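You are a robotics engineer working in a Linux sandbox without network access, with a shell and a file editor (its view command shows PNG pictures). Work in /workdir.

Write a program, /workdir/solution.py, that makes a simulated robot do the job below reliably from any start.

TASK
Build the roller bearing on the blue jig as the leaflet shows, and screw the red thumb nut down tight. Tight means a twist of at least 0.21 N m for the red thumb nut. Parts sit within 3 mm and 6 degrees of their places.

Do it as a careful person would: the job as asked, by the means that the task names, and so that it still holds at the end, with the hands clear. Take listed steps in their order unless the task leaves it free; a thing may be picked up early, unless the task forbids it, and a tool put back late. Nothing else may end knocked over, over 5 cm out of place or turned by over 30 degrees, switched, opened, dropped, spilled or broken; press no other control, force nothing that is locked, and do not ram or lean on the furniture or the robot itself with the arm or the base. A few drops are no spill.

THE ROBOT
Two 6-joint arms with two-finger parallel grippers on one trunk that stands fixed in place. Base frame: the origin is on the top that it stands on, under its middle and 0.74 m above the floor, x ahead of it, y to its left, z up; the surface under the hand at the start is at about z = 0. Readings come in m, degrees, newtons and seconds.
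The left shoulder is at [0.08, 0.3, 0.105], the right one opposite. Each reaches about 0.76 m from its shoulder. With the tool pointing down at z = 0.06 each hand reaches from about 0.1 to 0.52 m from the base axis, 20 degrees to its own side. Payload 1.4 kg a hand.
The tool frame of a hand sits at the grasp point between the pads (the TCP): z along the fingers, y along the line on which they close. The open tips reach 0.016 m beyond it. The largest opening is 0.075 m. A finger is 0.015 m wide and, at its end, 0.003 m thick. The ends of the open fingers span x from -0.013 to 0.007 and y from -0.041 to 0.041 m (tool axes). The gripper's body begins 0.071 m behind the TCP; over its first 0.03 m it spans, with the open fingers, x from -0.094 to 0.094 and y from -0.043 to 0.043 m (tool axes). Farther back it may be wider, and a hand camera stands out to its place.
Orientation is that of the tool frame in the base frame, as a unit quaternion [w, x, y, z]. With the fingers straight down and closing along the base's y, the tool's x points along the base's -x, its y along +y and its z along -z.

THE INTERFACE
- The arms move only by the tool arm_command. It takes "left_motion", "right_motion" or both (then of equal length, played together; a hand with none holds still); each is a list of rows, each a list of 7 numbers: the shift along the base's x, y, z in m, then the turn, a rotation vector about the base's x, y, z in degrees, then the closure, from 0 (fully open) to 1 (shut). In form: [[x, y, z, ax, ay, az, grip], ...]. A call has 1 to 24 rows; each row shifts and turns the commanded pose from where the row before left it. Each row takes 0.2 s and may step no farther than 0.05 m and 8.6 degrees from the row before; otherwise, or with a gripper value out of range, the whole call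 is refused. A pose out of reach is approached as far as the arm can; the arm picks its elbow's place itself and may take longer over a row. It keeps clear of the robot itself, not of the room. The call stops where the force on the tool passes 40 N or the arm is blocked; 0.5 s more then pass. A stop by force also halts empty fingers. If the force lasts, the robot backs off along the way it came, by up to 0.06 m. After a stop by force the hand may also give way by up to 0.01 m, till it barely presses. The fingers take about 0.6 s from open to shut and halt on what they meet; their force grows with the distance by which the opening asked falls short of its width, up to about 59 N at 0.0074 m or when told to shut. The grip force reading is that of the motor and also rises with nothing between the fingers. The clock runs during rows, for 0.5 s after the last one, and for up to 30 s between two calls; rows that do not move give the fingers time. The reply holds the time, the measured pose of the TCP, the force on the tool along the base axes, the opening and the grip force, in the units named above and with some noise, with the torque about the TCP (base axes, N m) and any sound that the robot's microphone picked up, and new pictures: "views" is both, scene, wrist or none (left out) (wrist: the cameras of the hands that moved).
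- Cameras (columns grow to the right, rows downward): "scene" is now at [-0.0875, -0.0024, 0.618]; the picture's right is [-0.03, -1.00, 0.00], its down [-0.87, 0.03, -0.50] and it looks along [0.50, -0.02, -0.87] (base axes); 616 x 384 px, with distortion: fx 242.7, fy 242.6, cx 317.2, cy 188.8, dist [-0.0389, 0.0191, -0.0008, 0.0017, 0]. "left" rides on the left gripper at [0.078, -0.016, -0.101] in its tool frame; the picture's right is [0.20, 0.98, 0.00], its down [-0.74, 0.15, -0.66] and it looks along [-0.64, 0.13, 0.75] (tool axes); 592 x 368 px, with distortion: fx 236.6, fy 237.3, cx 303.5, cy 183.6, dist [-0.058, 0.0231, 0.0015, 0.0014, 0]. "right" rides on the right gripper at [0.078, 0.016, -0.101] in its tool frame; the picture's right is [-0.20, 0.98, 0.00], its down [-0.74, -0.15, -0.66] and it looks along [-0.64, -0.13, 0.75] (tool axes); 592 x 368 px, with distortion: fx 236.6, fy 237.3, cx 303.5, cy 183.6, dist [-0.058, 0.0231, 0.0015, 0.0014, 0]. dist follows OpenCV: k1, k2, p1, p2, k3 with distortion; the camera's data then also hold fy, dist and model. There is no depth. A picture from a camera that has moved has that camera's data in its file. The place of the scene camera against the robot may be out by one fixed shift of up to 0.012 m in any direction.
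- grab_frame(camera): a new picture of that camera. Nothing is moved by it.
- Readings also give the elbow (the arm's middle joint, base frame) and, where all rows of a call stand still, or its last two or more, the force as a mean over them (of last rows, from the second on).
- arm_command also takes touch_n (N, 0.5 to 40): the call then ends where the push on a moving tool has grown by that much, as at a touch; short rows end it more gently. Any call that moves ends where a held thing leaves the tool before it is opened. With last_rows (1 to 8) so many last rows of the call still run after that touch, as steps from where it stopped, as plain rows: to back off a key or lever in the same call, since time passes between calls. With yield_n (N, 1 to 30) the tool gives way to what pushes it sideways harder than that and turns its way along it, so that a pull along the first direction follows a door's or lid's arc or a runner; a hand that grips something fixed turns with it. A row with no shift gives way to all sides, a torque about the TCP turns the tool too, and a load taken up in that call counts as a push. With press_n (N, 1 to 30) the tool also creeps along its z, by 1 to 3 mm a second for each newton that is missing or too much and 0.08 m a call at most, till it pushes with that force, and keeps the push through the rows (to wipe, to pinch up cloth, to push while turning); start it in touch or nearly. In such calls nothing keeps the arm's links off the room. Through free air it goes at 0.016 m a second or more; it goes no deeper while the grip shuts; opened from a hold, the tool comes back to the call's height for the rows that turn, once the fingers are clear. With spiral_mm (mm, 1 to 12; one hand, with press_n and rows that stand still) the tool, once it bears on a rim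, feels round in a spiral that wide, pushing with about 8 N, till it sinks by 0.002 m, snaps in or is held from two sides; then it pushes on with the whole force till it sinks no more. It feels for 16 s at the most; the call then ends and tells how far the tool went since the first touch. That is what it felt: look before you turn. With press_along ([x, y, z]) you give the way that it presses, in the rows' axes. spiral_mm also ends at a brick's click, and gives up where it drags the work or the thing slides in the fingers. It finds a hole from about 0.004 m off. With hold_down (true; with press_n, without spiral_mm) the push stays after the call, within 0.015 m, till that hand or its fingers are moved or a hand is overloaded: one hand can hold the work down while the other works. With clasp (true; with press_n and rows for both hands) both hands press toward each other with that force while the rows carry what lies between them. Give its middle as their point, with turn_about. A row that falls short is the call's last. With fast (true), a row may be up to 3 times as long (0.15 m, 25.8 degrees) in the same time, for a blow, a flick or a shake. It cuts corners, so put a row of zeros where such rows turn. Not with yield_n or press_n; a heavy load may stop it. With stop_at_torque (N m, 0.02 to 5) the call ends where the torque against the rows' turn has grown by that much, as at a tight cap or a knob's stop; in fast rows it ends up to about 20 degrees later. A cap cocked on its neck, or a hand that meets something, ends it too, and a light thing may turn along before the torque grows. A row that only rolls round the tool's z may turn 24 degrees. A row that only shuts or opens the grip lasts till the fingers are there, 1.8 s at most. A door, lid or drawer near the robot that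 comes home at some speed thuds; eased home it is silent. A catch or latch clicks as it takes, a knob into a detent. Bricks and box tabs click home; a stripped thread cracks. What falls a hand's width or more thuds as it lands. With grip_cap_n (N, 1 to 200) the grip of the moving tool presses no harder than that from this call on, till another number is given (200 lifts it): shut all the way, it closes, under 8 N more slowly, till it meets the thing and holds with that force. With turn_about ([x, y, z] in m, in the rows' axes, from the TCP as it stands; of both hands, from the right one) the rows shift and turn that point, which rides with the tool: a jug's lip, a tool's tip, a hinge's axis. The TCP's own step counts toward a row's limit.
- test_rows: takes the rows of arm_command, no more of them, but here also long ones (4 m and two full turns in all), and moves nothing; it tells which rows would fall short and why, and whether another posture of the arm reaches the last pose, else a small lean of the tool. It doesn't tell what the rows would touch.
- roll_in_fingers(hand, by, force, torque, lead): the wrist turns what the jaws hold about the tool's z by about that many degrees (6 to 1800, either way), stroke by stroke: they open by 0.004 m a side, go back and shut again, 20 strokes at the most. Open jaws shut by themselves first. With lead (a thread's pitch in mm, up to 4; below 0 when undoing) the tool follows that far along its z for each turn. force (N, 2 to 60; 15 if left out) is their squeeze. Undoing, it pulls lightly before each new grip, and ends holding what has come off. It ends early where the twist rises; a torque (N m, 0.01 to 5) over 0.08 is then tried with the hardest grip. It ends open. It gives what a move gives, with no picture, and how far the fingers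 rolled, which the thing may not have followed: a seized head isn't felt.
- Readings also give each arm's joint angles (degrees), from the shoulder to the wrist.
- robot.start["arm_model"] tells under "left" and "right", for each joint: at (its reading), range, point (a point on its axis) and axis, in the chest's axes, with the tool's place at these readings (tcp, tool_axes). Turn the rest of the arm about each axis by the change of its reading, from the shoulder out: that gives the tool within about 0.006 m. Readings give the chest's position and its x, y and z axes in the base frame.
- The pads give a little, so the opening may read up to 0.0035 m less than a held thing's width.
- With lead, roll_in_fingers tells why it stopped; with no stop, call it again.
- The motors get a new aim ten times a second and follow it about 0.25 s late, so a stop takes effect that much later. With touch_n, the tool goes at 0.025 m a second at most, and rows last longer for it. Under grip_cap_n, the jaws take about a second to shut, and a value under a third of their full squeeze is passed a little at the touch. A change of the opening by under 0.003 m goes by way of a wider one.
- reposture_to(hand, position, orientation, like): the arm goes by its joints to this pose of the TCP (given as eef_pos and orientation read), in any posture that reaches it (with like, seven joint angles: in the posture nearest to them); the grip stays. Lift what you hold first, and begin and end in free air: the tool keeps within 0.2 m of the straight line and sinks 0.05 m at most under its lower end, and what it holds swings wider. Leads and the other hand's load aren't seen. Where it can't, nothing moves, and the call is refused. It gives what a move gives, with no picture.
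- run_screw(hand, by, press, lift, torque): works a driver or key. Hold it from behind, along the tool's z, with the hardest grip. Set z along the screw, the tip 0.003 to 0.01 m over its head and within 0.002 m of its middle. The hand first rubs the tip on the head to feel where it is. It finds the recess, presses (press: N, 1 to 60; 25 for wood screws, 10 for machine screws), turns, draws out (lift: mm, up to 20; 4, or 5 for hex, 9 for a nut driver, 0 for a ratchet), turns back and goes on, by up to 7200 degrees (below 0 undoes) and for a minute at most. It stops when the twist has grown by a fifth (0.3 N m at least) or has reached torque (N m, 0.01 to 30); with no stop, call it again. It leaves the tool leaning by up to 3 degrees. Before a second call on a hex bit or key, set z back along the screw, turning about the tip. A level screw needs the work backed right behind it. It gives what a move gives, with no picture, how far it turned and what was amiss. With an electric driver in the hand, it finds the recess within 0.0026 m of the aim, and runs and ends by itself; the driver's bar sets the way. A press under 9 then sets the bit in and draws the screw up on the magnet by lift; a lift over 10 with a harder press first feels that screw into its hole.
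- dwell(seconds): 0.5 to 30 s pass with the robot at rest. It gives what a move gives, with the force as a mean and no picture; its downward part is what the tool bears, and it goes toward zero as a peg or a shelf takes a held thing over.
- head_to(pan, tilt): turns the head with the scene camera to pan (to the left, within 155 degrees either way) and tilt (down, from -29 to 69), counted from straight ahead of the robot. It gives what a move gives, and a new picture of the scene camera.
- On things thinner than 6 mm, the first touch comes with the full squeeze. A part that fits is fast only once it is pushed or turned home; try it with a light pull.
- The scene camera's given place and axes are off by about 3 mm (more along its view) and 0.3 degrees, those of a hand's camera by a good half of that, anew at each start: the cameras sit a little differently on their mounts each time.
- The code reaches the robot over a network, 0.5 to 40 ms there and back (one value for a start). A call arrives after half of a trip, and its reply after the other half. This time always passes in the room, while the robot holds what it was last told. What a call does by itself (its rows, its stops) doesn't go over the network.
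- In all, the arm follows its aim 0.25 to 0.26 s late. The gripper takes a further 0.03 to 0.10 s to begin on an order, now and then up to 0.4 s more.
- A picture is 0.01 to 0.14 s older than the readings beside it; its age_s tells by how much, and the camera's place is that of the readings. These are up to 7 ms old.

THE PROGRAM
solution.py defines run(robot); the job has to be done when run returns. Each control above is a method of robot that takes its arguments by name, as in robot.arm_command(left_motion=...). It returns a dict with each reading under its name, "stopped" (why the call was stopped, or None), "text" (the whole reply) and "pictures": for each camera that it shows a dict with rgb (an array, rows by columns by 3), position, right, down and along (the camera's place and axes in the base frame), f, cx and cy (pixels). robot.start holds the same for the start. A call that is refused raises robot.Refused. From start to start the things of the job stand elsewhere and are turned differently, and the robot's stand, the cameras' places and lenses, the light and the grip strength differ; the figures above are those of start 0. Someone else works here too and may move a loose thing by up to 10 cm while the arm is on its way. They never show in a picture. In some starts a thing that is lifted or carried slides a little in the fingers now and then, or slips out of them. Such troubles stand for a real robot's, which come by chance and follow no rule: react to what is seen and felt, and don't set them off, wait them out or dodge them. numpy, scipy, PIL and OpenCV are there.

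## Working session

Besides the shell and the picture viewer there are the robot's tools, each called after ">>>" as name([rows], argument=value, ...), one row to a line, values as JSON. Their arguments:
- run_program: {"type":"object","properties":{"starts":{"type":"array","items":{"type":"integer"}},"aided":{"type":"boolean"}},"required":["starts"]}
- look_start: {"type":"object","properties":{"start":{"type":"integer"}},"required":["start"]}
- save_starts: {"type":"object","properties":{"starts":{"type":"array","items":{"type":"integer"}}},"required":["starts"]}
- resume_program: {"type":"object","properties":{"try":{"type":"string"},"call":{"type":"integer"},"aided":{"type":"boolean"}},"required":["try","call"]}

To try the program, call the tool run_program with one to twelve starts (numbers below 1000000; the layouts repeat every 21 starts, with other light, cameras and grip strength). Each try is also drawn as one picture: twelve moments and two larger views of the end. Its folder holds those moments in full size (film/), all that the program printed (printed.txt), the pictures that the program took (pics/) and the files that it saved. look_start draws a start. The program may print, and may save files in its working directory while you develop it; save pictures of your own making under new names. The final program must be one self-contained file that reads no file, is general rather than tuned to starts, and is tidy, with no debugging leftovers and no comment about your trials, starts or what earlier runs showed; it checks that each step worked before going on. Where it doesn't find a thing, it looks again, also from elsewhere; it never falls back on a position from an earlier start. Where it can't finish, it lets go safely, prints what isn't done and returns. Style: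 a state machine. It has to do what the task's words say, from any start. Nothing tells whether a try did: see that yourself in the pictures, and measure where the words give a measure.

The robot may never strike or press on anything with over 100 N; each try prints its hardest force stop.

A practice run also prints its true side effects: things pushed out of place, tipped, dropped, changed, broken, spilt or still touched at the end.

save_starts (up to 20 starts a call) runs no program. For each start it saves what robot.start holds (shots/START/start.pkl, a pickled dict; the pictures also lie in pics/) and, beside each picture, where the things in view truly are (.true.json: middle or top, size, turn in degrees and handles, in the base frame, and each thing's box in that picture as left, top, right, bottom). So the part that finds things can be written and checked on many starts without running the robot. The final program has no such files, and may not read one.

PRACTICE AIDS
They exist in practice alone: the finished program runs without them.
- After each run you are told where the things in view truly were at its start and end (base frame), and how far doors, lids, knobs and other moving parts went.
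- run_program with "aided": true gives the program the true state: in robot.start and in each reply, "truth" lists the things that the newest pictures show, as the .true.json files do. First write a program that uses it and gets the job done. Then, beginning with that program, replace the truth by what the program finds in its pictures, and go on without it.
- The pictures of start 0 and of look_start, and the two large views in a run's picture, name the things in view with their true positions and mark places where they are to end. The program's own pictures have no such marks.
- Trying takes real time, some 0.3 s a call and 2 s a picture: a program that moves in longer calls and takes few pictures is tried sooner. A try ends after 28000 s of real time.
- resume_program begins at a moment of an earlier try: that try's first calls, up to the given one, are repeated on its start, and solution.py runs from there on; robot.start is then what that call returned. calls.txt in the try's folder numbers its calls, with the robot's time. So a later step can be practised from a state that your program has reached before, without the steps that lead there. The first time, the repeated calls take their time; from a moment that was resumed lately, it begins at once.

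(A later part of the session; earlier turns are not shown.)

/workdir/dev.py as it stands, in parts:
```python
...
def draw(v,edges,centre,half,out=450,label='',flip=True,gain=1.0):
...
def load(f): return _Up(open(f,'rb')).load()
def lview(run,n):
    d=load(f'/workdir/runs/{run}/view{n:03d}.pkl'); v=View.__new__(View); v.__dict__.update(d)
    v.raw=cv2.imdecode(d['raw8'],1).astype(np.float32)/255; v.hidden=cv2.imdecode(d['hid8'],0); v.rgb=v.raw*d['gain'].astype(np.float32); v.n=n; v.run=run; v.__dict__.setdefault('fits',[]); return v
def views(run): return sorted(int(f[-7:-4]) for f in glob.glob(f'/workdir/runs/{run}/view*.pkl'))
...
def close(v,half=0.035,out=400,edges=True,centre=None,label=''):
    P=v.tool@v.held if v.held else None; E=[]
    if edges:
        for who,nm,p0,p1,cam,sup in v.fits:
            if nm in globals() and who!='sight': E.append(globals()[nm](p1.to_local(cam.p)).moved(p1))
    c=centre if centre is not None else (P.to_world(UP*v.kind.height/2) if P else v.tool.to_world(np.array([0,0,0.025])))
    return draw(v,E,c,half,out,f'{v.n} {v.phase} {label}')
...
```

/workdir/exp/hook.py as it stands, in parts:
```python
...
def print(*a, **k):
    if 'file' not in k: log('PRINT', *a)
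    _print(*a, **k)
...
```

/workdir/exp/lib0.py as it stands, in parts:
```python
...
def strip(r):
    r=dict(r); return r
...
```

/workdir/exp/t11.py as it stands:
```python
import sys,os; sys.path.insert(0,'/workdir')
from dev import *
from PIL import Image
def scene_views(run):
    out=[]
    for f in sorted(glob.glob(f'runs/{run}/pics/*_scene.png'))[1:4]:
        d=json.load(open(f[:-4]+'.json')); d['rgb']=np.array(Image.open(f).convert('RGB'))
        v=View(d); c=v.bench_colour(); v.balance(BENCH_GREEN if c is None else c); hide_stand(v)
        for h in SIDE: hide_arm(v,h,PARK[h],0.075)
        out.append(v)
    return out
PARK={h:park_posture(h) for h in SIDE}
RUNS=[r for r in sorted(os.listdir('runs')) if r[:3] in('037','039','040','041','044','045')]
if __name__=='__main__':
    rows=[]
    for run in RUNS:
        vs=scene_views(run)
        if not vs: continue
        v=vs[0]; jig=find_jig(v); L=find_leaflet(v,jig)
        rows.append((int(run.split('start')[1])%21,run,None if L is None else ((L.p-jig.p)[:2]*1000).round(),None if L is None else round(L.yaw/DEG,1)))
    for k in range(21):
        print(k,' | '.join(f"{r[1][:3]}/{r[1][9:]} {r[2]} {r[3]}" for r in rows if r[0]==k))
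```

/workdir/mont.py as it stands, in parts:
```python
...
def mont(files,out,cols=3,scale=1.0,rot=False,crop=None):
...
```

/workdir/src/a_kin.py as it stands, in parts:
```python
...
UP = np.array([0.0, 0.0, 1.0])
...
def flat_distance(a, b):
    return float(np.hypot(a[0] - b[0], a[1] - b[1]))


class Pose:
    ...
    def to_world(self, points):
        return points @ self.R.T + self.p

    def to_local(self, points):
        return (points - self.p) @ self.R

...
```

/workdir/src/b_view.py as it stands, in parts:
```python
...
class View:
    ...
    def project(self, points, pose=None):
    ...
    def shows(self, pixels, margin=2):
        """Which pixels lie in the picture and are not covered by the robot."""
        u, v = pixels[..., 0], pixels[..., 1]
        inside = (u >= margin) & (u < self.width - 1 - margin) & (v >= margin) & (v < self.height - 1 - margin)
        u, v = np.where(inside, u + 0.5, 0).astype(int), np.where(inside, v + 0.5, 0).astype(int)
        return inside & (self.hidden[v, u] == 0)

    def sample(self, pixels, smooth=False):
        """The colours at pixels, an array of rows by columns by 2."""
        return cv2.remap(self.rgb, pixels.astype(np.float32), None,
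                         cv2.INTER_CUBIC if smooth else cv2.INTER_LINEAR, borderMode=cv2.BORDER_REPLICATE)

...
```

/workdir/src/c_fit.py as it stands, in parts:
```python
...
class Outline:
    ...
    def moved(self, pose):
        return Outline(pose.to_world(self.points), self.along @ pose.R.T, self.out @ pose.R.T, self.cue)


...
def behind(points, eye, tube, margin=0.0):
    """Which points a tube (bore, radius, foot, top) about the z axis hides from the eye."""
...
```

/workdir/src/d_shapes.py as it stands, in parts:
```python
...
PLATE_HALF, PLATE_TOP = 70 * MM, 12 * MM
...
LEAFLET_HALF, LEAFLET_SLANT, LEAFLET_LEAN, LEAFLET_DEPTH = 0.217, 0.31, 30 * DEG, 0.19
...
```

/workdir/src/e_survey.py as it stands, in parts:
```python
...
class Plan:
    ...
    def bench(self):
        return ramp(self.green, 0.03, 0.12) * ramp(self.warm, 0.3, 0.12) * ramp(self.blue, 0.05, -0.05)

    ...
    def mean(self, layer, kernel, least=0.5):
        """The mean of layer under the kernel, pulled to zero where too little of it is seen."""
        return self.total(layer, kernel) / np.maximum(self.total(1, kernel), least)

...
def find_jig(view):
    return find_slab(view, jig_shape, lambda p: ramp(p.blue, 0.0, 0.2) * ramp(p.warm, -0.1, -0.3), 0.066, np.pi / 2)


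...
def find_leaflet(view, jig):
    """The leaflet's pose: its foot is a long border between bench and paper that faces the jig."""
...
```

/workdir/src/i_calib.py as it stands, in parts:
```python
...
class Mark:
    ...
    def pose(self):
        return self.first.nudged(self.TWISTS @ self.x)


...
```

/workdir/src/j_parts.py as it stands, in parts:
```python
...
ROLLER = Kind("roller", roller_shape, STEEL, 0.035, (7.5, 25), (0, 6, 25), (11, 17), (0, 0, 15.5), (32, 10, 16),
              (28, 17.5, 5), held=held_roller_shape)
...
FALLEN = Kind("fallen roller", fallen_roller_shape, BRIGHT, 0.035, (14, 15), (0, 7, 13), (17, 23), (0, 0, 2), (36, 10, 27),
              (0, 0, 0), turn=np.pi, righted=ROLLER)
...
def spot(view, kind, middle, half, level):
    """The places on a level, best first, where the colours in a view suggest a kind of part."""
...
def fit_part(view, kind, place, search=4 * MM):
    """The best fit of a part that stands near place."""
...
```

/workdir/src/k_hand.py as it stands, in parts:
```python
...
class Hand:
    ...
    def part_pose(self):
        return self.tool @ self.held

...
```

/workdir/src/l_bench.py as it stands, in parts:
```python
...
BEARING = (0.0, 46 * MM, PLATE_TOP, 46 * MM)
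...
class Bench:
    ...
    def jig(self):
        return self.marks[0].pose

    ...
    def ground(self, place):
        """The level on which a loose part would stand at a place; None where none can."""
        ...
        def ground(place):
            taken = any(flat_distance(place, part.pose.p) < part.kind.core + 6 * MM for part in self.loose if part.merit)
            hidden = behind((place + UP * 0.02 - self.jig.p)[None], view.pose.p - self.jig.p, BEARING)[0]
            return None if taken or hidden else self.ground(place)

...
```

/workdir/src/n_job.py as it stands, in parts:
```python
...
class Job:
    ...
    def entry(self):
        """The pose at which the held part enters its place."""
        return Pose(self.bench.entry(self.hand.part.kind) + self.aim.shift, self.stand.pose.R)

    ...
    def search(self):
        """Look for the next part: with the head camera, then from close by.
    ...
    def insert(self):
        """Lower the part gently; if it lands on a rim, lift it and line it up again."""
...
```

View /workdir/v/a.png

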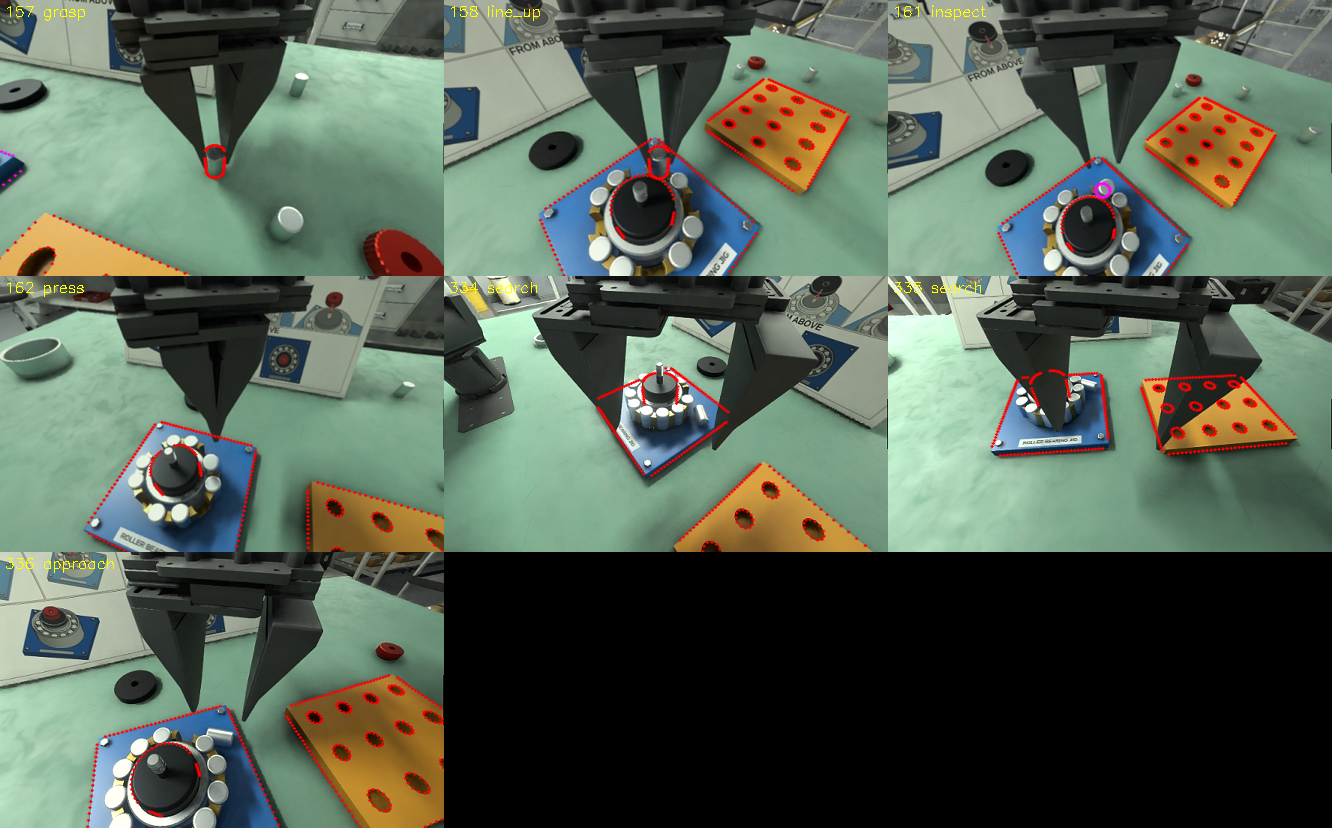

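```bash
cd /workdir && awk -F'[][]' '$2+0>=158 && $2+0<=163' runs/045_start168/trace.txt | cut -c1-200; cat > exp/q28.py <<'E'
import sys; sys.path.insert(0,'/workdir')
from dev import *
run='045_start168'
for f in (159,160,161):
    job,name,n=load(f'runs/{run}/job{f}.pkl'); h=job.hand
    print(name,n,'tip',h.tip_level, (h.part_pose.p-job.bench.entry(ROLLER))*1000 if h.part else None, h.bias.p*1000)
c=job.bench.entry(ROLLER)
ims=[close(lview(run,n),0.035,420,edges=e,centre=c) for e in (False,True) for n in (158,161,162)]
mont(ims,'v/a.png',3)
E
python3 exp/q28.py; cat src/k_hand.py
```

```text
[158  352.1]     arm_command right 22 p [287.2  41.1  76.9] w 13.2 F [1.7, 1.7, -0.3] T 0.01 4.9s
[158  352.1]       miss [ 0.09  0.76 -0.46  0.26  0.17 -0.08] mm [-0.58  1.03 -3.03]
[158  352.1] == line_up 9
[158  352.1]       fit sight tray_shape sup 1.00 n 263 d [1.32 0.6  0.66] [ 0.18 -0.35  0.04]
[158  352.1]       fit sight jig_shape sup 0.95 n 96 d [0.32 1.43 1.76] [ 0.29 -0.34  0.14]
[158  352.1]       look bias [ 0.1  -0.47 -0.41] [-0.09  0.08 -0.1 ]
[158  352.1]       fit measure_held held_roller_shape sup 0.72 n 21 d [-0.43  0.32 -0.29] [-0.03 -0.14 -0.  ]
[158  352.1]       held True [-0.28 -0.16 32.65] [ -0.02  -0.1  -57.3 ] vs plan [-0.29 -0.21  0.65]
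[158  352.1]       fit watch_built filled_cage sup 0.83 n 90 d [-0.36  0.21 -0.  ] [-0.01 -0.01 -0.29]
[158  352.1]       swung [ 0.32 -0.01 -0.58] part-goal [-1.35  1.54  2.62] tilt [-0.06 -0.27] q [ 50.1   32.83 -16.81  73.78   0.48  78.6 ]
[159  353.3]     arm_command right 3 p [288.2  40.   76. ] w 13.2 F [0.1, -0.6, -0.4] T 0.03 1.0s
[159  353.3]       trim miss [-0.32  0.01 -0.06]
[159  353.3] == insert 9
[159  353.3]       swung [ 0.56 -0.08 -0.15] part-goal [-0.29  0.52  3.91] tilt [-0.59  0.21] q [ 50.24  32.88 -16.82  73.78  -0.39  78.61]
[160  355.5]     arm_command right 8 p [287.5  39.3  69.3] w 13.2 F [0.7, 0.2, 1.8] T 0.02 2.1s
[160  355.5]       miss [-0.05 -0.18 -0.76  1.04  0.04 -0.01] mm [-0.3  -0.78  4.64]
[160  355.5] == release 9
[161  357.9]     arm_command right 9 p [286.8  38.8 110.1] w 19.4 F [-0.4, -1.3, -0.6] T -0.03 3.0s
[161  357.9]       miss [ 0.04  0.06  0.13 -0.18  0.03 -0.02] mm [-0.11  0.41 -0.96]
[161  357.9] == inspect 9
[161  357.9]       fit sight tray_shape sup 1.00 n 264 d [-0.79  0.92 -0.04] [0.03 0.09 0.22]
[161  357.9]       fit sight jig_shape sup 0.98 n 101 d [-2.04  1.68  0.43] [0.16 0.12 0.33]
[161  357.9]       look bias [ 1.3  -1.16 -0.22] [-0.12 -0.04 -0.26]
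[161  357.9]       fit watch_built filled_cage sup 0.85 n 84 d [-0.16  0.05  0.  ] [-0.   -0.   -0.06]
[161  357.9]       fit <genexpr> roller_shape sup 0.40 n 8 d [-0.36  0.08 -0.02] [-0.  0. -0.]
[161  357.9] == press 9
[162  361.6]     arm_command right 11 p [288.5  38.1 107.4] w 0.2 F [-1.6, -1.1, -1.4] T -0.04 3.3s
[162  361.6]       miss [-0.06 -0.12  0.49 -0.25 -0.03  0.62] mm [-0.18 -0.36 -1.12]
[162  361.6]       fit sight tray_shape sup 0.90 n 62 d [ 0.43  1.18 -0.55] [-0.02  0.22  0.01]
[162  361.6]       fit sight jig_shape sup 0.95 n 107 d [-1.02  1.93  0.4 ] [ 0.34 -0.19  0.15]
[162  361.6]       look bias [ 0.79 -0.99 -0.38] [-0.15  0.03 -0.14]
[163  365.0]     arm_command right 14 p [282.3  31.4  75. ] w 0.2 F [1.3, -1.0, 11.0] T 0.0 3.9s
[163  365.0]       miss [-0.07 -3.18 -1.13  4.07 -0.1  -0.27] mm [-5.07 -8.52 28.31]
insert 159 tip 0.0579871871351859 [-0.2925  0.5185  1.9077] [-0.0775 -0.0821  0.0569]
release 160 tip 0.05120063960663534 [-1.0411 -0.4015 -4.8699] [-0.0775 -0.0821  0.0569]


# --------------------------------------------------------------------------
# A hand with its camera and what it holds
# --------------------------------------------------------------------------

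PAD = np.array([0.0, 0.0, 11 * MM])
MOUNT_DOUBT = np.array([1.7 * MM] * 3 + [0.17 * DEG] * 3)
WRIST_RESERVE = 1.2 * DEG
SWUNG = [1, 3, 4]


def grip_pose(pinch, pitch):
    """The pose of the tool whose fingertips are at pinch."""
    R = tool_axes(0.0, pitch)
    lowest = ((finger_blocks(0.0)[0] - PAD) @ R.T)[:, 2].min()
    return Pose(pinch - UP * lowest - R @ PAD, R)


def part_points(kind):
    return np.vstack([circle_edge(r, z, STEEL, 12).points for r, z in
                      ((kind.radius, 0), (kind.radius / 2, 0), (kind.radius, kind.height))])


class Hand:
    """An arm, its camera and the part in its fingers.

    bias moves the calibrated pose of the tool to where the last picture put it;
    held is the pose of the part in the tool's frame.
    """

    def __init__(self, robot, name):
        self.name, self.arm = name, Arm(robot, name)
        self.told_mount = forward(name, self.arm.q).inv() @ View(robot.start["pictures"][name]).told
        self.eye = Eye(name, self.arm.q, self.told_mount)
        self.bias, self.mounts, self.bench_colour = Pose(), [], BENCH_GREEN
        self.part = self.held = None

    @property
    def tool(self):
        return self.bias @ self.eye.tool(*self.arm.state)

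    @property
    def part_pose(self):
        return self.tool @ self.held

    @property
    def tip_level(self):
        return self.tool.to_world(np.vstack(finger_blocks(self.arm.opening)))[:, 2].min()

    @property
    def foot_level(self):
        return self.part_pose.to_world(part_points(self.part.kind))[:, 2].min()

    def grips(self, kind):
        """Whether the fingers stand as they do on a part of this kind."""
        return kind.widths[1] < self.arm.opening < kind.widths[2]

    def hold(self, part, held):
        self.part, self.held = part, held
        self.arm.load = (part.kind.mass, held.to_world(UP * part.kind.height / 2)) if part else NO_LOAD

    def points(self, opening=None):
        points = hand_points(self.name, self.arm.opening if opening is None else opening)
        return np.vstack([points, self.held.to_world(part_points(self.part.kind))]) if self.part else points

    def view(self):
        """The picture that came with the last move."""
        view = View(self.arm.reply["pictures"][self.name], self.eye.camera(self.arm.state))
        colour = view.bench_colour()
        self.bench_colour = self.bench_colour if colour is None else colour
        hide_hand(view, self.eye.tool(*self.arm.state), self.arm.opening)
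        return view.balance(self.bench_colour)

    def check_mount(self):
        """Measure the camera's seat on the hand by the open fingers in its picture."""
        view, fingers = self.view(), finger_shape(self.arm.opening)
        view.pose, view.hidden = self.told_mount, view.hidden * 0
        fit = fit_outline(view, lambda eye: fingers, Pose(), MOUNT_DOUBT, pivot=view.pose.p, reaches=(6, 4, 2.5, 1.5, 1.5))
        if fit.support > 0.85:
            self.mounts.append(self.told_mount.twist_to(fit.pose.inv() @ self.told_mount))
            self.eye.first_mount = self.told_mount.nudged(np.median(self.mounts, axis=0))

    def measure_held(self, view, standing=False):
        """Measure the part in the fingers, which may still stand on the bench, and tell whether it was made out.

        A ring may sit higher or lower between the pads than thought; a roller is too small to tell that from a shift.
        """
        tool, kind, fits = self.tool, self.part.kind, []
        small = kind in ROLLERS
        for slide in (None,) if small else (None, 0, -3, 3, 6, 9):
            wide = slide is not None
            shift = [2 if wide else 1.2 if standing else 0.5] * 2 + [0.3 if small else 2 if wide else 1]
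            tilt = [0.2, 0.2] if standing else [2 if kind is OUTER else 0.2, 0.3 if small else 3 if wide else 1]
            doubt = np.r_[shift, tilt, 2 if standing and kind.turn else 0.2] * np.repeat([MM, DEG], 3)
            fit = fit_outline(view, kind.held, self.part_pose.shifted(-UP * (slide or 0) * MM), np.kron(np.eye(2), tool.R) * doubt,
                              5 * MM * wide, pivot=tool.to_world(PAD))
            fits.append((fit.support - 0.08 * wide, fit.pose))
            if fit.support > 0.9:
                break
        support, pose = max(fits, key=lambda fit: fit[0])
        if support > (0.7 if small and not standing else 0.5):
            self.held = tool.inv() @ pose
        return support > (0.47 if small else 0.62)

    def posture(self, tool, exact=True):
        """The posture that puts the tool at a pose; None if the arm cannot take it."""
        if exact:
            q = self.eye.posture(self.bias.inv() @ tool, 0, self.arm.load)
        else:
            q = inverse(self.name, self.eye.foot.inv() @ tool)
            q = None if q is None else q - self.eye.zeros
        return q if joint_room(q) > (0 if exact else WRIST_RESERVE) else None

    def raised(self, tool, height, exact=True):
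        """The posture with the tool so much higher, leaning outward if the wrist needs that."""
        pad = Pose(tool.to_world(PAD))
        across = unit(np.cross(pad.p - arm_base(self.name), UP))
        for lean in np.arange(0, 0.01 + abs(height) * 0.3 / MM, 1.5) * DEG:
            for sign in (1, -1):
                q = self.posture(pad.nudged(np.r_[UP * height, across * lean * sign]) @ pad.inv() @ tool, exact)
                if joint_room(q) > min(WRIST_RESERVE, height * 0.1 * DEG / MM):
                    return q
        return None

    def shaft(self, tool, heights, pace=GENTLE):
        """Legs along the vertical through a pose of the tool, by way of these heights above it."""
        heights = [h for a, b in zip(heights, heights[1:]) for h in np.linspace(a, b, 2 + int(abs(b - a) / 0.019))[1:]]
        legs = [(self.raised(tool, height), pace) for height in heights]
        if any(q is None for q, _ in legs):
            raise Setback(f"the {self.name} arm cannot go straight up or down there")
        return legs

    def lift(self, height):
        """Legs that lift the tool: straight up if the arm can, else by the shoulder alone."""
        try:
            return self.shaft(self.tool, [0.0, max(height, 1 * MM)])
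        except Setback:
            links = self.arm.links
            return [(links + np.eye(6)[1] * height / joint_twists(self.name, links, self.tool.p)[2, 1], GENTLE)]

    def swung(self, point, goal):
        """Turns of shoulder and wrist that bring a point that rides on the tool to goal."""
        links, turn = self.arm.links, np.zeros(6)
        start = self.eye.tool(links, 0, self.arm.load)
        local = self.tool.to_local(point)
        for _ in range(3):
            now = self.eye.tool(links + turn, 0, self.arm.load).to_world(local)
            slope = joint_twists(self.name, links + turn, now)[:3, SWUNG]
            turn[SWUNG] += np.linalg.solve(slope, goal - point - (now - start.to_world(local)))
        return turn

    def trim(self, point, goal, tolerances):
        """Bring a point to goal by shoulder, wrist pitch and wrist yaw, each within its tolerance in m.

        Returns how far the wrist had to move it.
        """
        turn, limits = self.swung(point, goal), np.full(6, np.inf)
        levers = np.linalg.norm(joint_twists(self.name, self.arm.q, point)[:3, SWUNG], axis=0)
        limits[SWUNG] = tolerances / levers
        if joint_room(self.arm.links + turn) < -1 * DEG or np.abs(turn[3:]).max() > 4 * DEG:
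            raise Setback(f"the {self.name} hand is too far off its place")
        self.arm.trim(self.arm.links + turn, limits)
        return np.linalg.norm((turn[SWUNG] * levers)[1:])Traceback (most recent call last):
  File "/workdir/exp/q28.py", line 5, in <module>
    job,name,n=load(f'runs/{run}/job{f}.pkl'); h=job.hand
               ~~~~^^^^^^^^^^^^^^^^^^^^^^^^^^
  File "/workdir/dev.py", line 27, in load
    def load(f): return _Up(open(f,'rb')).load()
                            ~~~~^^^^^^^^
FileNotFoundError: [Errno 2] No such file or directory: 'runs/045_start168/job161.pkl'
```

View /workdir/v/a.png

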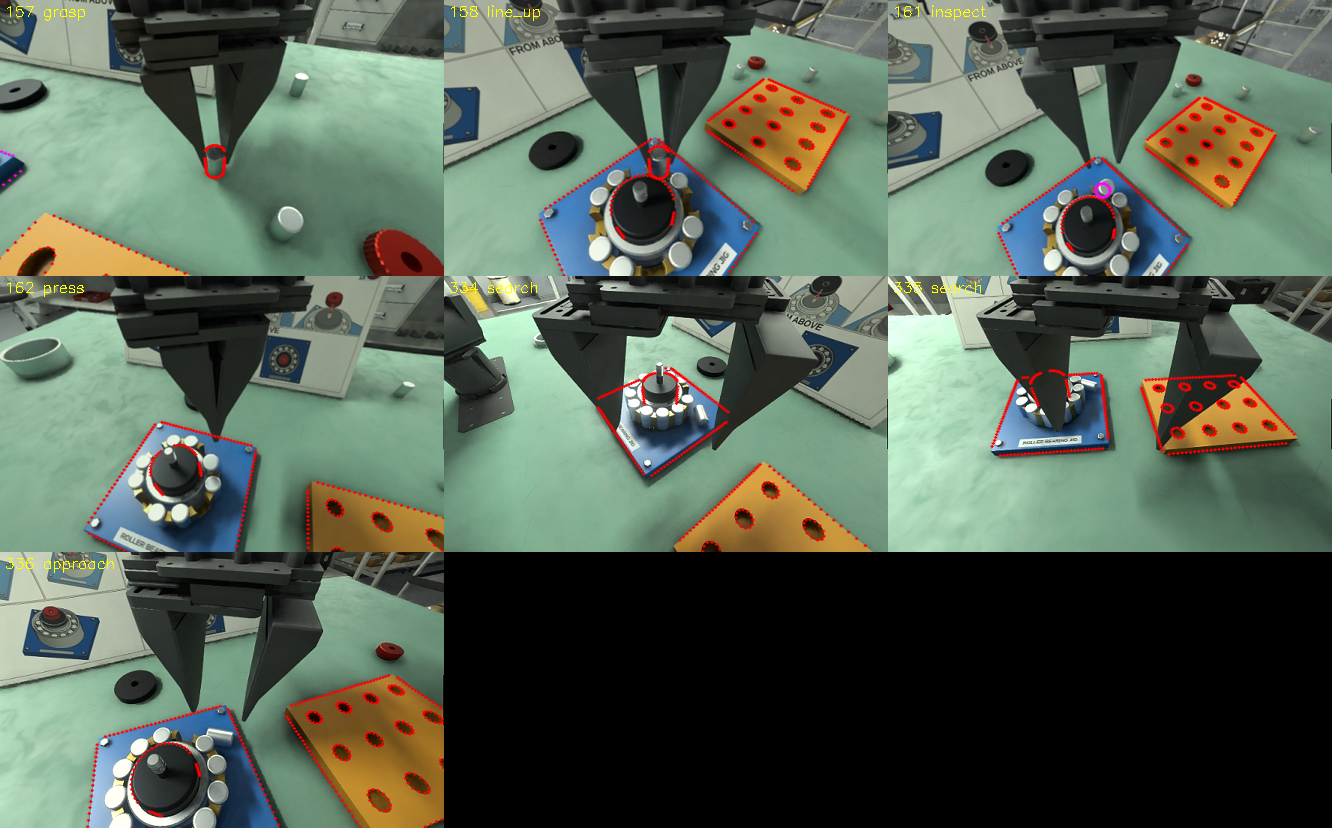

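```bash
cd /workdir && sed -i 's/(159,160,161)/(159,160)/' exp/q28.py && python3 exp/q28.py >/dev/null; cat > exp/q29.py <<'E'
import sys,re,glob
import numpy as np
rows=[]
for b in sys.argv[1:]:
  for f in sorted(glob.glob(f'runs/{b}_*/trace.txt')):
    L=open(f).read().split('\n')
    for i,l in enumerate(L):
        m=re.search(r'== insert (\d+)',l)
        if m and 2<=int(m[1])<=13:
            miss=F=None; nxt=[]
            for k in L[i+1:i+40]:
                if miss is None and ' miss ' in k and 'mm [' in k: miss=float(k.split('mm [')[1].strip(' ]').split()[2])
                if F is None and ' F [' in k: F=float(k.split(' F [')[1].split(']')[0].split(',')[2])
                if '== ' in k: nxt.append(k.split('== ')[1].split()[0])
            rows.append((miss,F,'retry' if nxt[0]!='release' else 'press' if 'press' in nxt[:3] else 'ok',f[5:-10],l[:5]))
for kind in ('ok','retry','press'):
    r=[x for x in rows if x[2]==kind and x[0] is not None]; a=np.array([x[0] for x in r])
    print(kind,len(r),np.histogram(a,np.arange(-4,14))[0])
print(np.arange(-4,14))
print([x for x in rows if x[2]=='press' or (x[2]=='ok' and x[0]>3)])
E
python3 exp/q29.py 039 040 041 044 045
```

```text
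ok 499 [  4  17  61 149 173  69  13   9   4   0   0   0   0   0   0   0   0]
retry 43 [0 0 0 0 0 0 0 0 3 7 8 9 8 1 0 4 2]
press 64 [ 2  5  9 16 23  4  2  0  3  0  0  0  0  0  0  0  0]
[-4 -3 -2 -1  0  1  2  3  4  5  6  7  8  9 10 11 12 13]
[(-3.22, 0.6, 'press', '039_start113', '[ 94 '), (-0.91, 0.0, 'press', '039_start113', '[151 '), (-0.32, 0.1, 'press', '039_start113', '[203 '), (3.47, 1.6, 'ok', '039_start113', '[286 '), (2.2, 0.3, 'press', '039_start130', '[ 88 '), (-1.41, -1.0, 'press', '039_start130', '[161 '), (0.23, 0.9, 'press', '039_start131', '[ 90 '), (0.47, 0.3, 'press', '039_start131', '[179 '), (4.08, -1.1, 'ok', '039_start131', '[215 '), (4.16, 0.6, 'ok', '039_start132', '[170 '), (0.42, -0.4, 'press', '039_start135', '[157 '), (-0.69, -0.9, 'press', '039_start137', '[ 87 '), (-0.31, -0.5, 'press', '039_start139', '[ 78 '), (0.49, 0.3, 'press', '039_start139', '[122 '), (-0.0, -0.4, 'press', '039_start139', '[162 '), (-3.24, 1.0, 'press', '039_start8', '[ 81 '), (-1.22, 0.8, 'press', '039_start8', '[139 '), (1.24, 0.4, 'press', '039_start8', '[153 '), (0.02, 0.1, 'press', '039_start8', '[197 '), (4.55, 0.4, 'press', '039_start8', '[287 '), (1.06, 0.4, 'press', '039_start8', '[349 '), (1.75, -0.1, 'press', '040_start134', '[147 '), (-2.33, -0.5, 'press', '040_start134', '[225 '), (-1.49, 0.8, 'press', '040_start134', '[418 '), (-0.89, -0.5, 'press', '040_start140', '[ 66 '), (4.3, 0.5, 'ok', '040_start140', '[219 '), (0.02, -0.3, 'press', '040_start141', '[316 '), (0.15, -0.8, 'press', '040_start142', '[128 '), (4.68, 0.5, 'press', '040_start142', '[149 '), (-1.49, 0.8, 'press', '040_start143', '[100 '), (0.03, -0.9, 'press', '040_start143', '[142 '), (-1.78, 0.6, 'press', '040_start146', '[ 62 '), (0.27, -1.0, 'press', '040_start146', '[ 87 '), (-0.0, 0.2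, 'press', '040_start147', '[ 45 '), (-0.7, 0.6, 'press', '040_start147', '[ 78 '), (3.59, 1.2, 'ok', '040_start147', '[ 96 '), (4.77, 0.8, 'ok', '040_start147', '[115 '), (-2.57, 0.5, 'press', '040_start8', '[ 94 '), (-0.97, 0.5, 'press', '040_start8', '[156 '), (0.15, -1.9, 'press', '040_start8', '[174 '), (-1.63, 0.8, 'press', '040_start8', '[229 '), (0.72, 0.9, 'press', '040_start8', '[306 '), (-0.32, 0.1, 'press', '044_start150', '[ 84 '), (0.52, 0.0, 'press', '044_start151', '[ 61 '), (1.51, -0.3, 'press', '044_start152', '[ 84 '), (0.22, -0.1, 'press', '044_start153', '[ 81 '), (3.28, 0.6, 'ok', '044_start153', '[249 '), (-0.27, -0.4, 'press', '044_start154', '[ 98 '), (-0.14, 0.6, 'press', '044_start154', '[214 '), (-0.9, -1.0, 'press', '044_start154', '[232 '), (-2.09, 0.7, 'press', '044_start155', '[127 '), (-2.23, -0.2, 'press', '044_start155', '[142 '), (-1.17, -0.5, 'press', '044_start155', '[193 '), (-0.12, -0.1, 'press', '044_start155', '[262 '), (0.09, -0.6, 'press', '044_start155', '[338 '), (0.95, -0.5, 'press', '044_start157', '[ 86 '), (-0.18, -0.2, 'press', '044_start158', '[ 93 '), (3.48, -0.2, 'ok', '044_start158', '[161 '), (0.26, -0.4, 'press', '044_start160', '[ 85 '), (-0.39, -1.2, 'press', '045_start162', '[101 '), (0.02, 0.1, 'press', '045_start163', '[ 95 '), (3.51, -0.2, 'ok', '045_start164', '[192 '), (-1.33, -1.0, 'press', '045_start165', '[ 64 '), (0.61, -0.4, 'press', '045_start166', '[102 '), (0.69, -0.9, 'press', '045_start167', '[109 '), (3.54, 0.8, 'ok', '045_start167', '[249 '), (0.89, 0.4, 'press', '045_start168', '[ 80 '), (3.96, 1.2, 'ok', '045_start168', '[135 '), (4.64, 1.8, 'press', '045_start168', '[159 '), (0.17, -0.6, 'press', '045_start170', '[181 '), (-2.0, -0.3, 'press', '045_start176', '[111 '), (3.22, 0.2, 'ok', '045_start176',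 '[209 '), (-0.84, -0.6, 'press', '045_start176', '[227 '), (3.74, 1.2, 'ok', '045_start176', '[258 '), (2.27, -0.3, 'press', '045_start176', '[294 '), (-2.37, 0.3, 'press', '045_start176', '[385 '), (-0.26, -1.0, 'press', '045_start181', '[ 90 ')]
```

View /workdir/v/a.png

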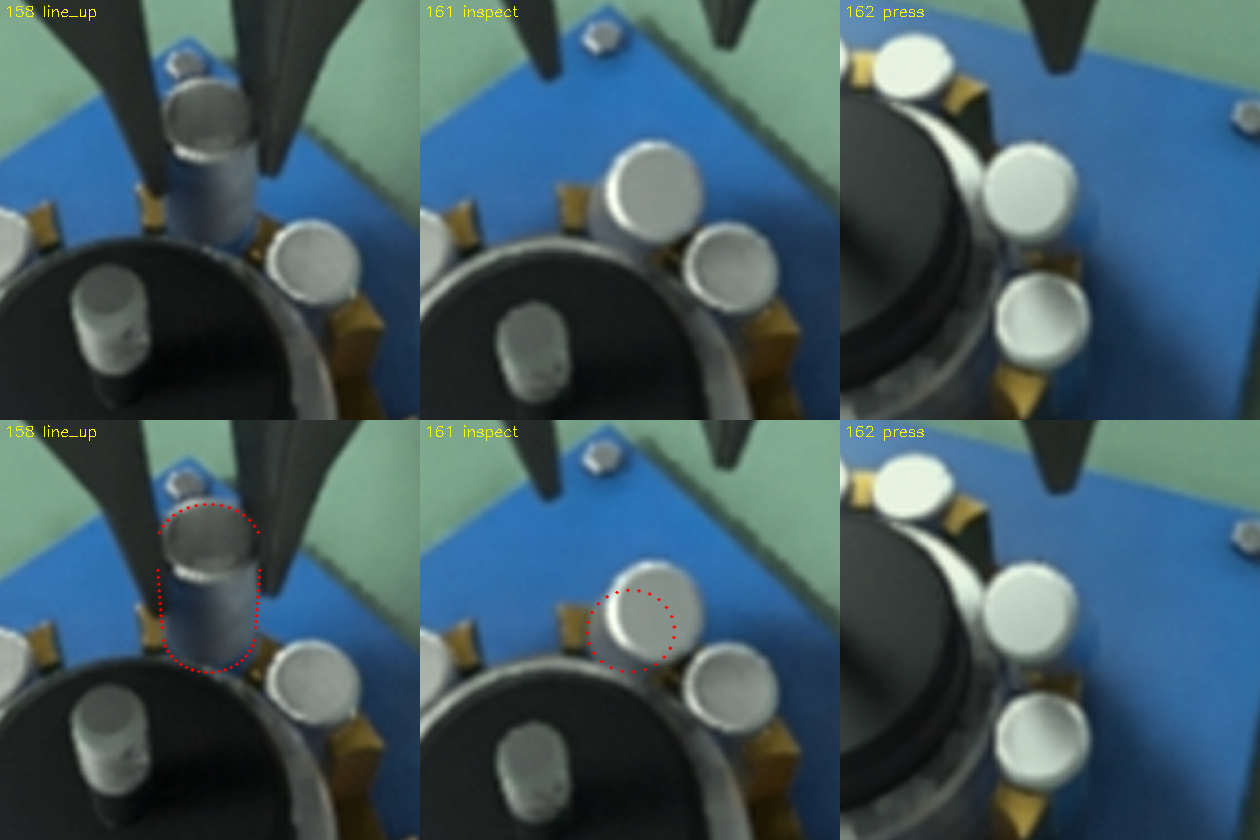

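```bash
cd /workdir && sed -n '/^def roller_shape/,/^def disc_shape/p' src/d_shapes.py | head -60; cat > exp/q26.py <<'E'
import sys; sys.path.insert(0,'/workdir')
from dev import *
run='045_start168'
job,name,n=load(f'runs/{run}/job335.pkl')
b=job.bench
P=np.array([0.301,0.020,0.012])
ims=[]
for n in views(run):
    if n<166 or n>341: continue
    v=lview(run,n)
    uv=v.project(P[None])
    if v.shows(uv)[0] and v.pose.to_local(P)[2]>0.05 and v.phase in('search','inspect','approach','recover'):
        f=fit_part(v,FALLEN,P); sp=[p for p in spot(v,FALLEN,b.jig.p,(0.16,0.16),PLATE_TOP) if b.ground(p)==PLATE_TOP]
        k=[i for i,p in enumerate(sp) if flat_distance(p,P)<0.012]
        print(n,v.phase,round(v.pose.to_local(P)[2],2),round(f.support,2),f.count,[(i,((sp[i]-P)*1000).round()[:2]) for i in k], 'hid',behind((P + UP * 0.02 - b.jig.p)[None], v.pose.p - b.jig.p, BEARING)[0])
        if v.phase!='approach': ims.append(draw(v,[FALLEN.shape(f.pose.to_local(v.pose.p)).moved(f.pose)],P,0.04,220,str(n)))
mont(ims[:18],'v/a.png',6)
E
python3 exp/q26.py
```

```text
def roller_shape(eye):
    return circle_edge(7.27 * MM, 24.4 * MM, STEEL, 24)


def held_roller_shape(eye):
    """In the fingers a roller mirrors them and the jig, so only its silhouette is of use."""
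    return (near_half(7.55 * MM, 24.25 * MM, ANY, 16, eye, far=True, span=0.8) + flanks(7.55 * MM, 2 * MM, 20 * MM, ANY, 10, eye)
            + near_half(7.55 * MM, 0.75 * MM, ANY, 20, eye, span=0.95))


def fallen_roller_shape(eye):
    """A roller that lies along the x axis; its end faces and its underside mirror the bench."""
    radius, half = 7.5 * MM, 12 * MM
    lying = Pose(UP * radius, rot_y(np.pi / 2))
    eye = lying.to_local(eye)
    top = np.pi + wrap(np.arctan2(eye[1], eye[0]) - np.pi) / 2
    arc = circle_edge(radius, 0.0, BRIGHT, 8, start=top - 0.9, span=1.8)
    ends = [Outline(arc.points + UP * s * half, arc.along, UP * s, BRIGHT) for s in (-1, 1)]
    return joined(ends + [flanks(radius - 0.5 * MM, -half + MM, half - MM, BRIGHT, 10, eye)]).moved(lying)


def disc_shape(eye):
205 inspect 0.21 0.78 28 [(1, array([3., 5.]))] hid False
245 inspect 0.2 0.69 25 [(2, array([-1., -5.]))] hid False
255 approach 0.28 0.91 21 [(0, array([-3.,  1.]))] hid False
277 search 0.27 0.47 17 [] hid True
279 search 0.24 0.64 23 [] hid True
282 search 0.34 0.39 12 [] hid True
283 search 0.26 1.0 16 [] hid False
284 search 0.29 0.5 18 [(5, array([ 5., -3.]))] hid True
285 search 0.23 0.67 24 [(0, array([-1., -3.]))] hid False
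286 search 0.27 0.81 29 [(0, array([-1., -3.]))] hid False
287 search 0.21 0.94 34 [(3, array([5., 5.]))] hid False
291 search 0.19 0.56 20 [(4, array([ 1., -3.]))] hid True
297 search 0.23 0.89 32 [(0, array([ 3., -1.]))] hid False
300 search 0.24 0.78 28 [(0, array([-1., -1.]))] hid False
326 search 0.27 0.36 13 [] hid True
328 search 0.24 0.44 16 [] hid True
331 search 0.34 0.35 11 [] hid True
332 search 0.26 1.0 15 [] hid False
333 search 0.29 0.5 18 [(5, array([ 7., -3.]))] hid True
334 search 0.23 0.72 26 [(0, array([-1., -3.]))] hid False
335 search 0.27 0.89 32 [(0, array([-1., -3.]))] hid False
336 approach 0.18 0.86 31 [(3, array([ 3., -1.]))] hid False
338 recover 0.2 0.83 30 [(3, array([ 3., -1.]))] hid False
```

View /workdir/v/a.png

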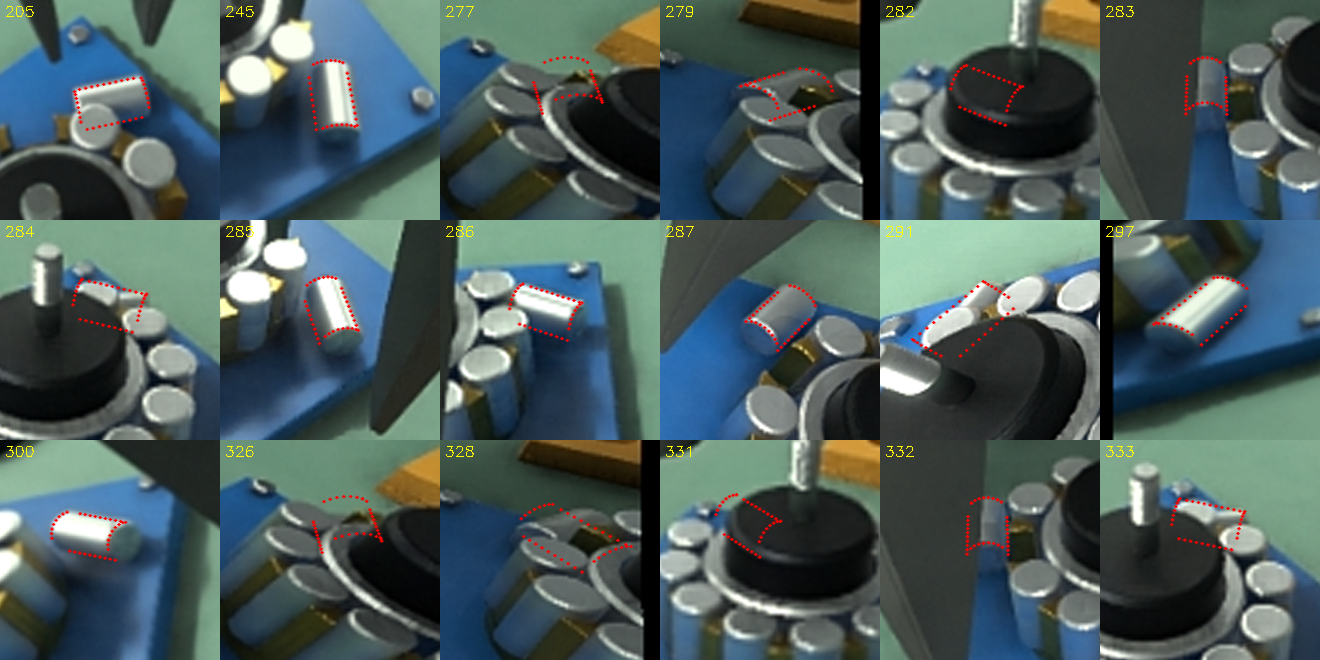

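```bash
cd /workdir && cp -r src bak/src_m && cat > exp/t13.py <<'E'
import sys,os; sys.path.insert(0,'/workdir/exp')
from t11 import *
acc=[]
for run in RUNS:
    vs=scene_views(run)
    if not vs or '164' in run: continue
    v=vs[0]; jig=find_jig(v); L=find_leaflet(v,jig)
    s,t=np.meshgrid(np.arange(-0.16,-0.05,0.001),np.arange(0.0,0.1,0.001))
    P=L.to_world(np.stack([t*np.sin(LEAFLET_LEAN),s,t*np.cos(LEAFLET_LEAN)],-1))
    acc.append(v.sample(v.project(P))[...,0])
a=np.mean(acc,0); gs=np.gradient(a[20:70].mean(0)); gt=np.gradient(a[:,25:85].mean(1))
print(s[0][gs.argmin()],s[0][gs.argmax()],t[:,0][gt.argmin()],t[5:,0][gt[5:].argmax()])
E
python3 exp/t13.py; cat ed.py
```

```text
-0.13499999999999998 -0.06499999999999992 0.012 0.082
def sub(f,a,b,n=1):
    f='/workdir/'+(f if '.' in f else 'src/'+f+'.py'); s=open(f).read(); assert a in s,(f,a); open(f,'w').write(s.replace(a,b) if n==0 else s.replace(a,b,n))
def block(f,a,b,new):
    """replace from the start of a up to (not including) the next b; b=None: to the end"""
    f='/workdir/'+(f if '.' in f else 'src/'+f+'.py'); s=open(f).read(); i=s.index(a); j=len(s) if b is None else s.index(b,i+len(a)); open(f,'w').write(s[:i]+new+s[j:])
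```

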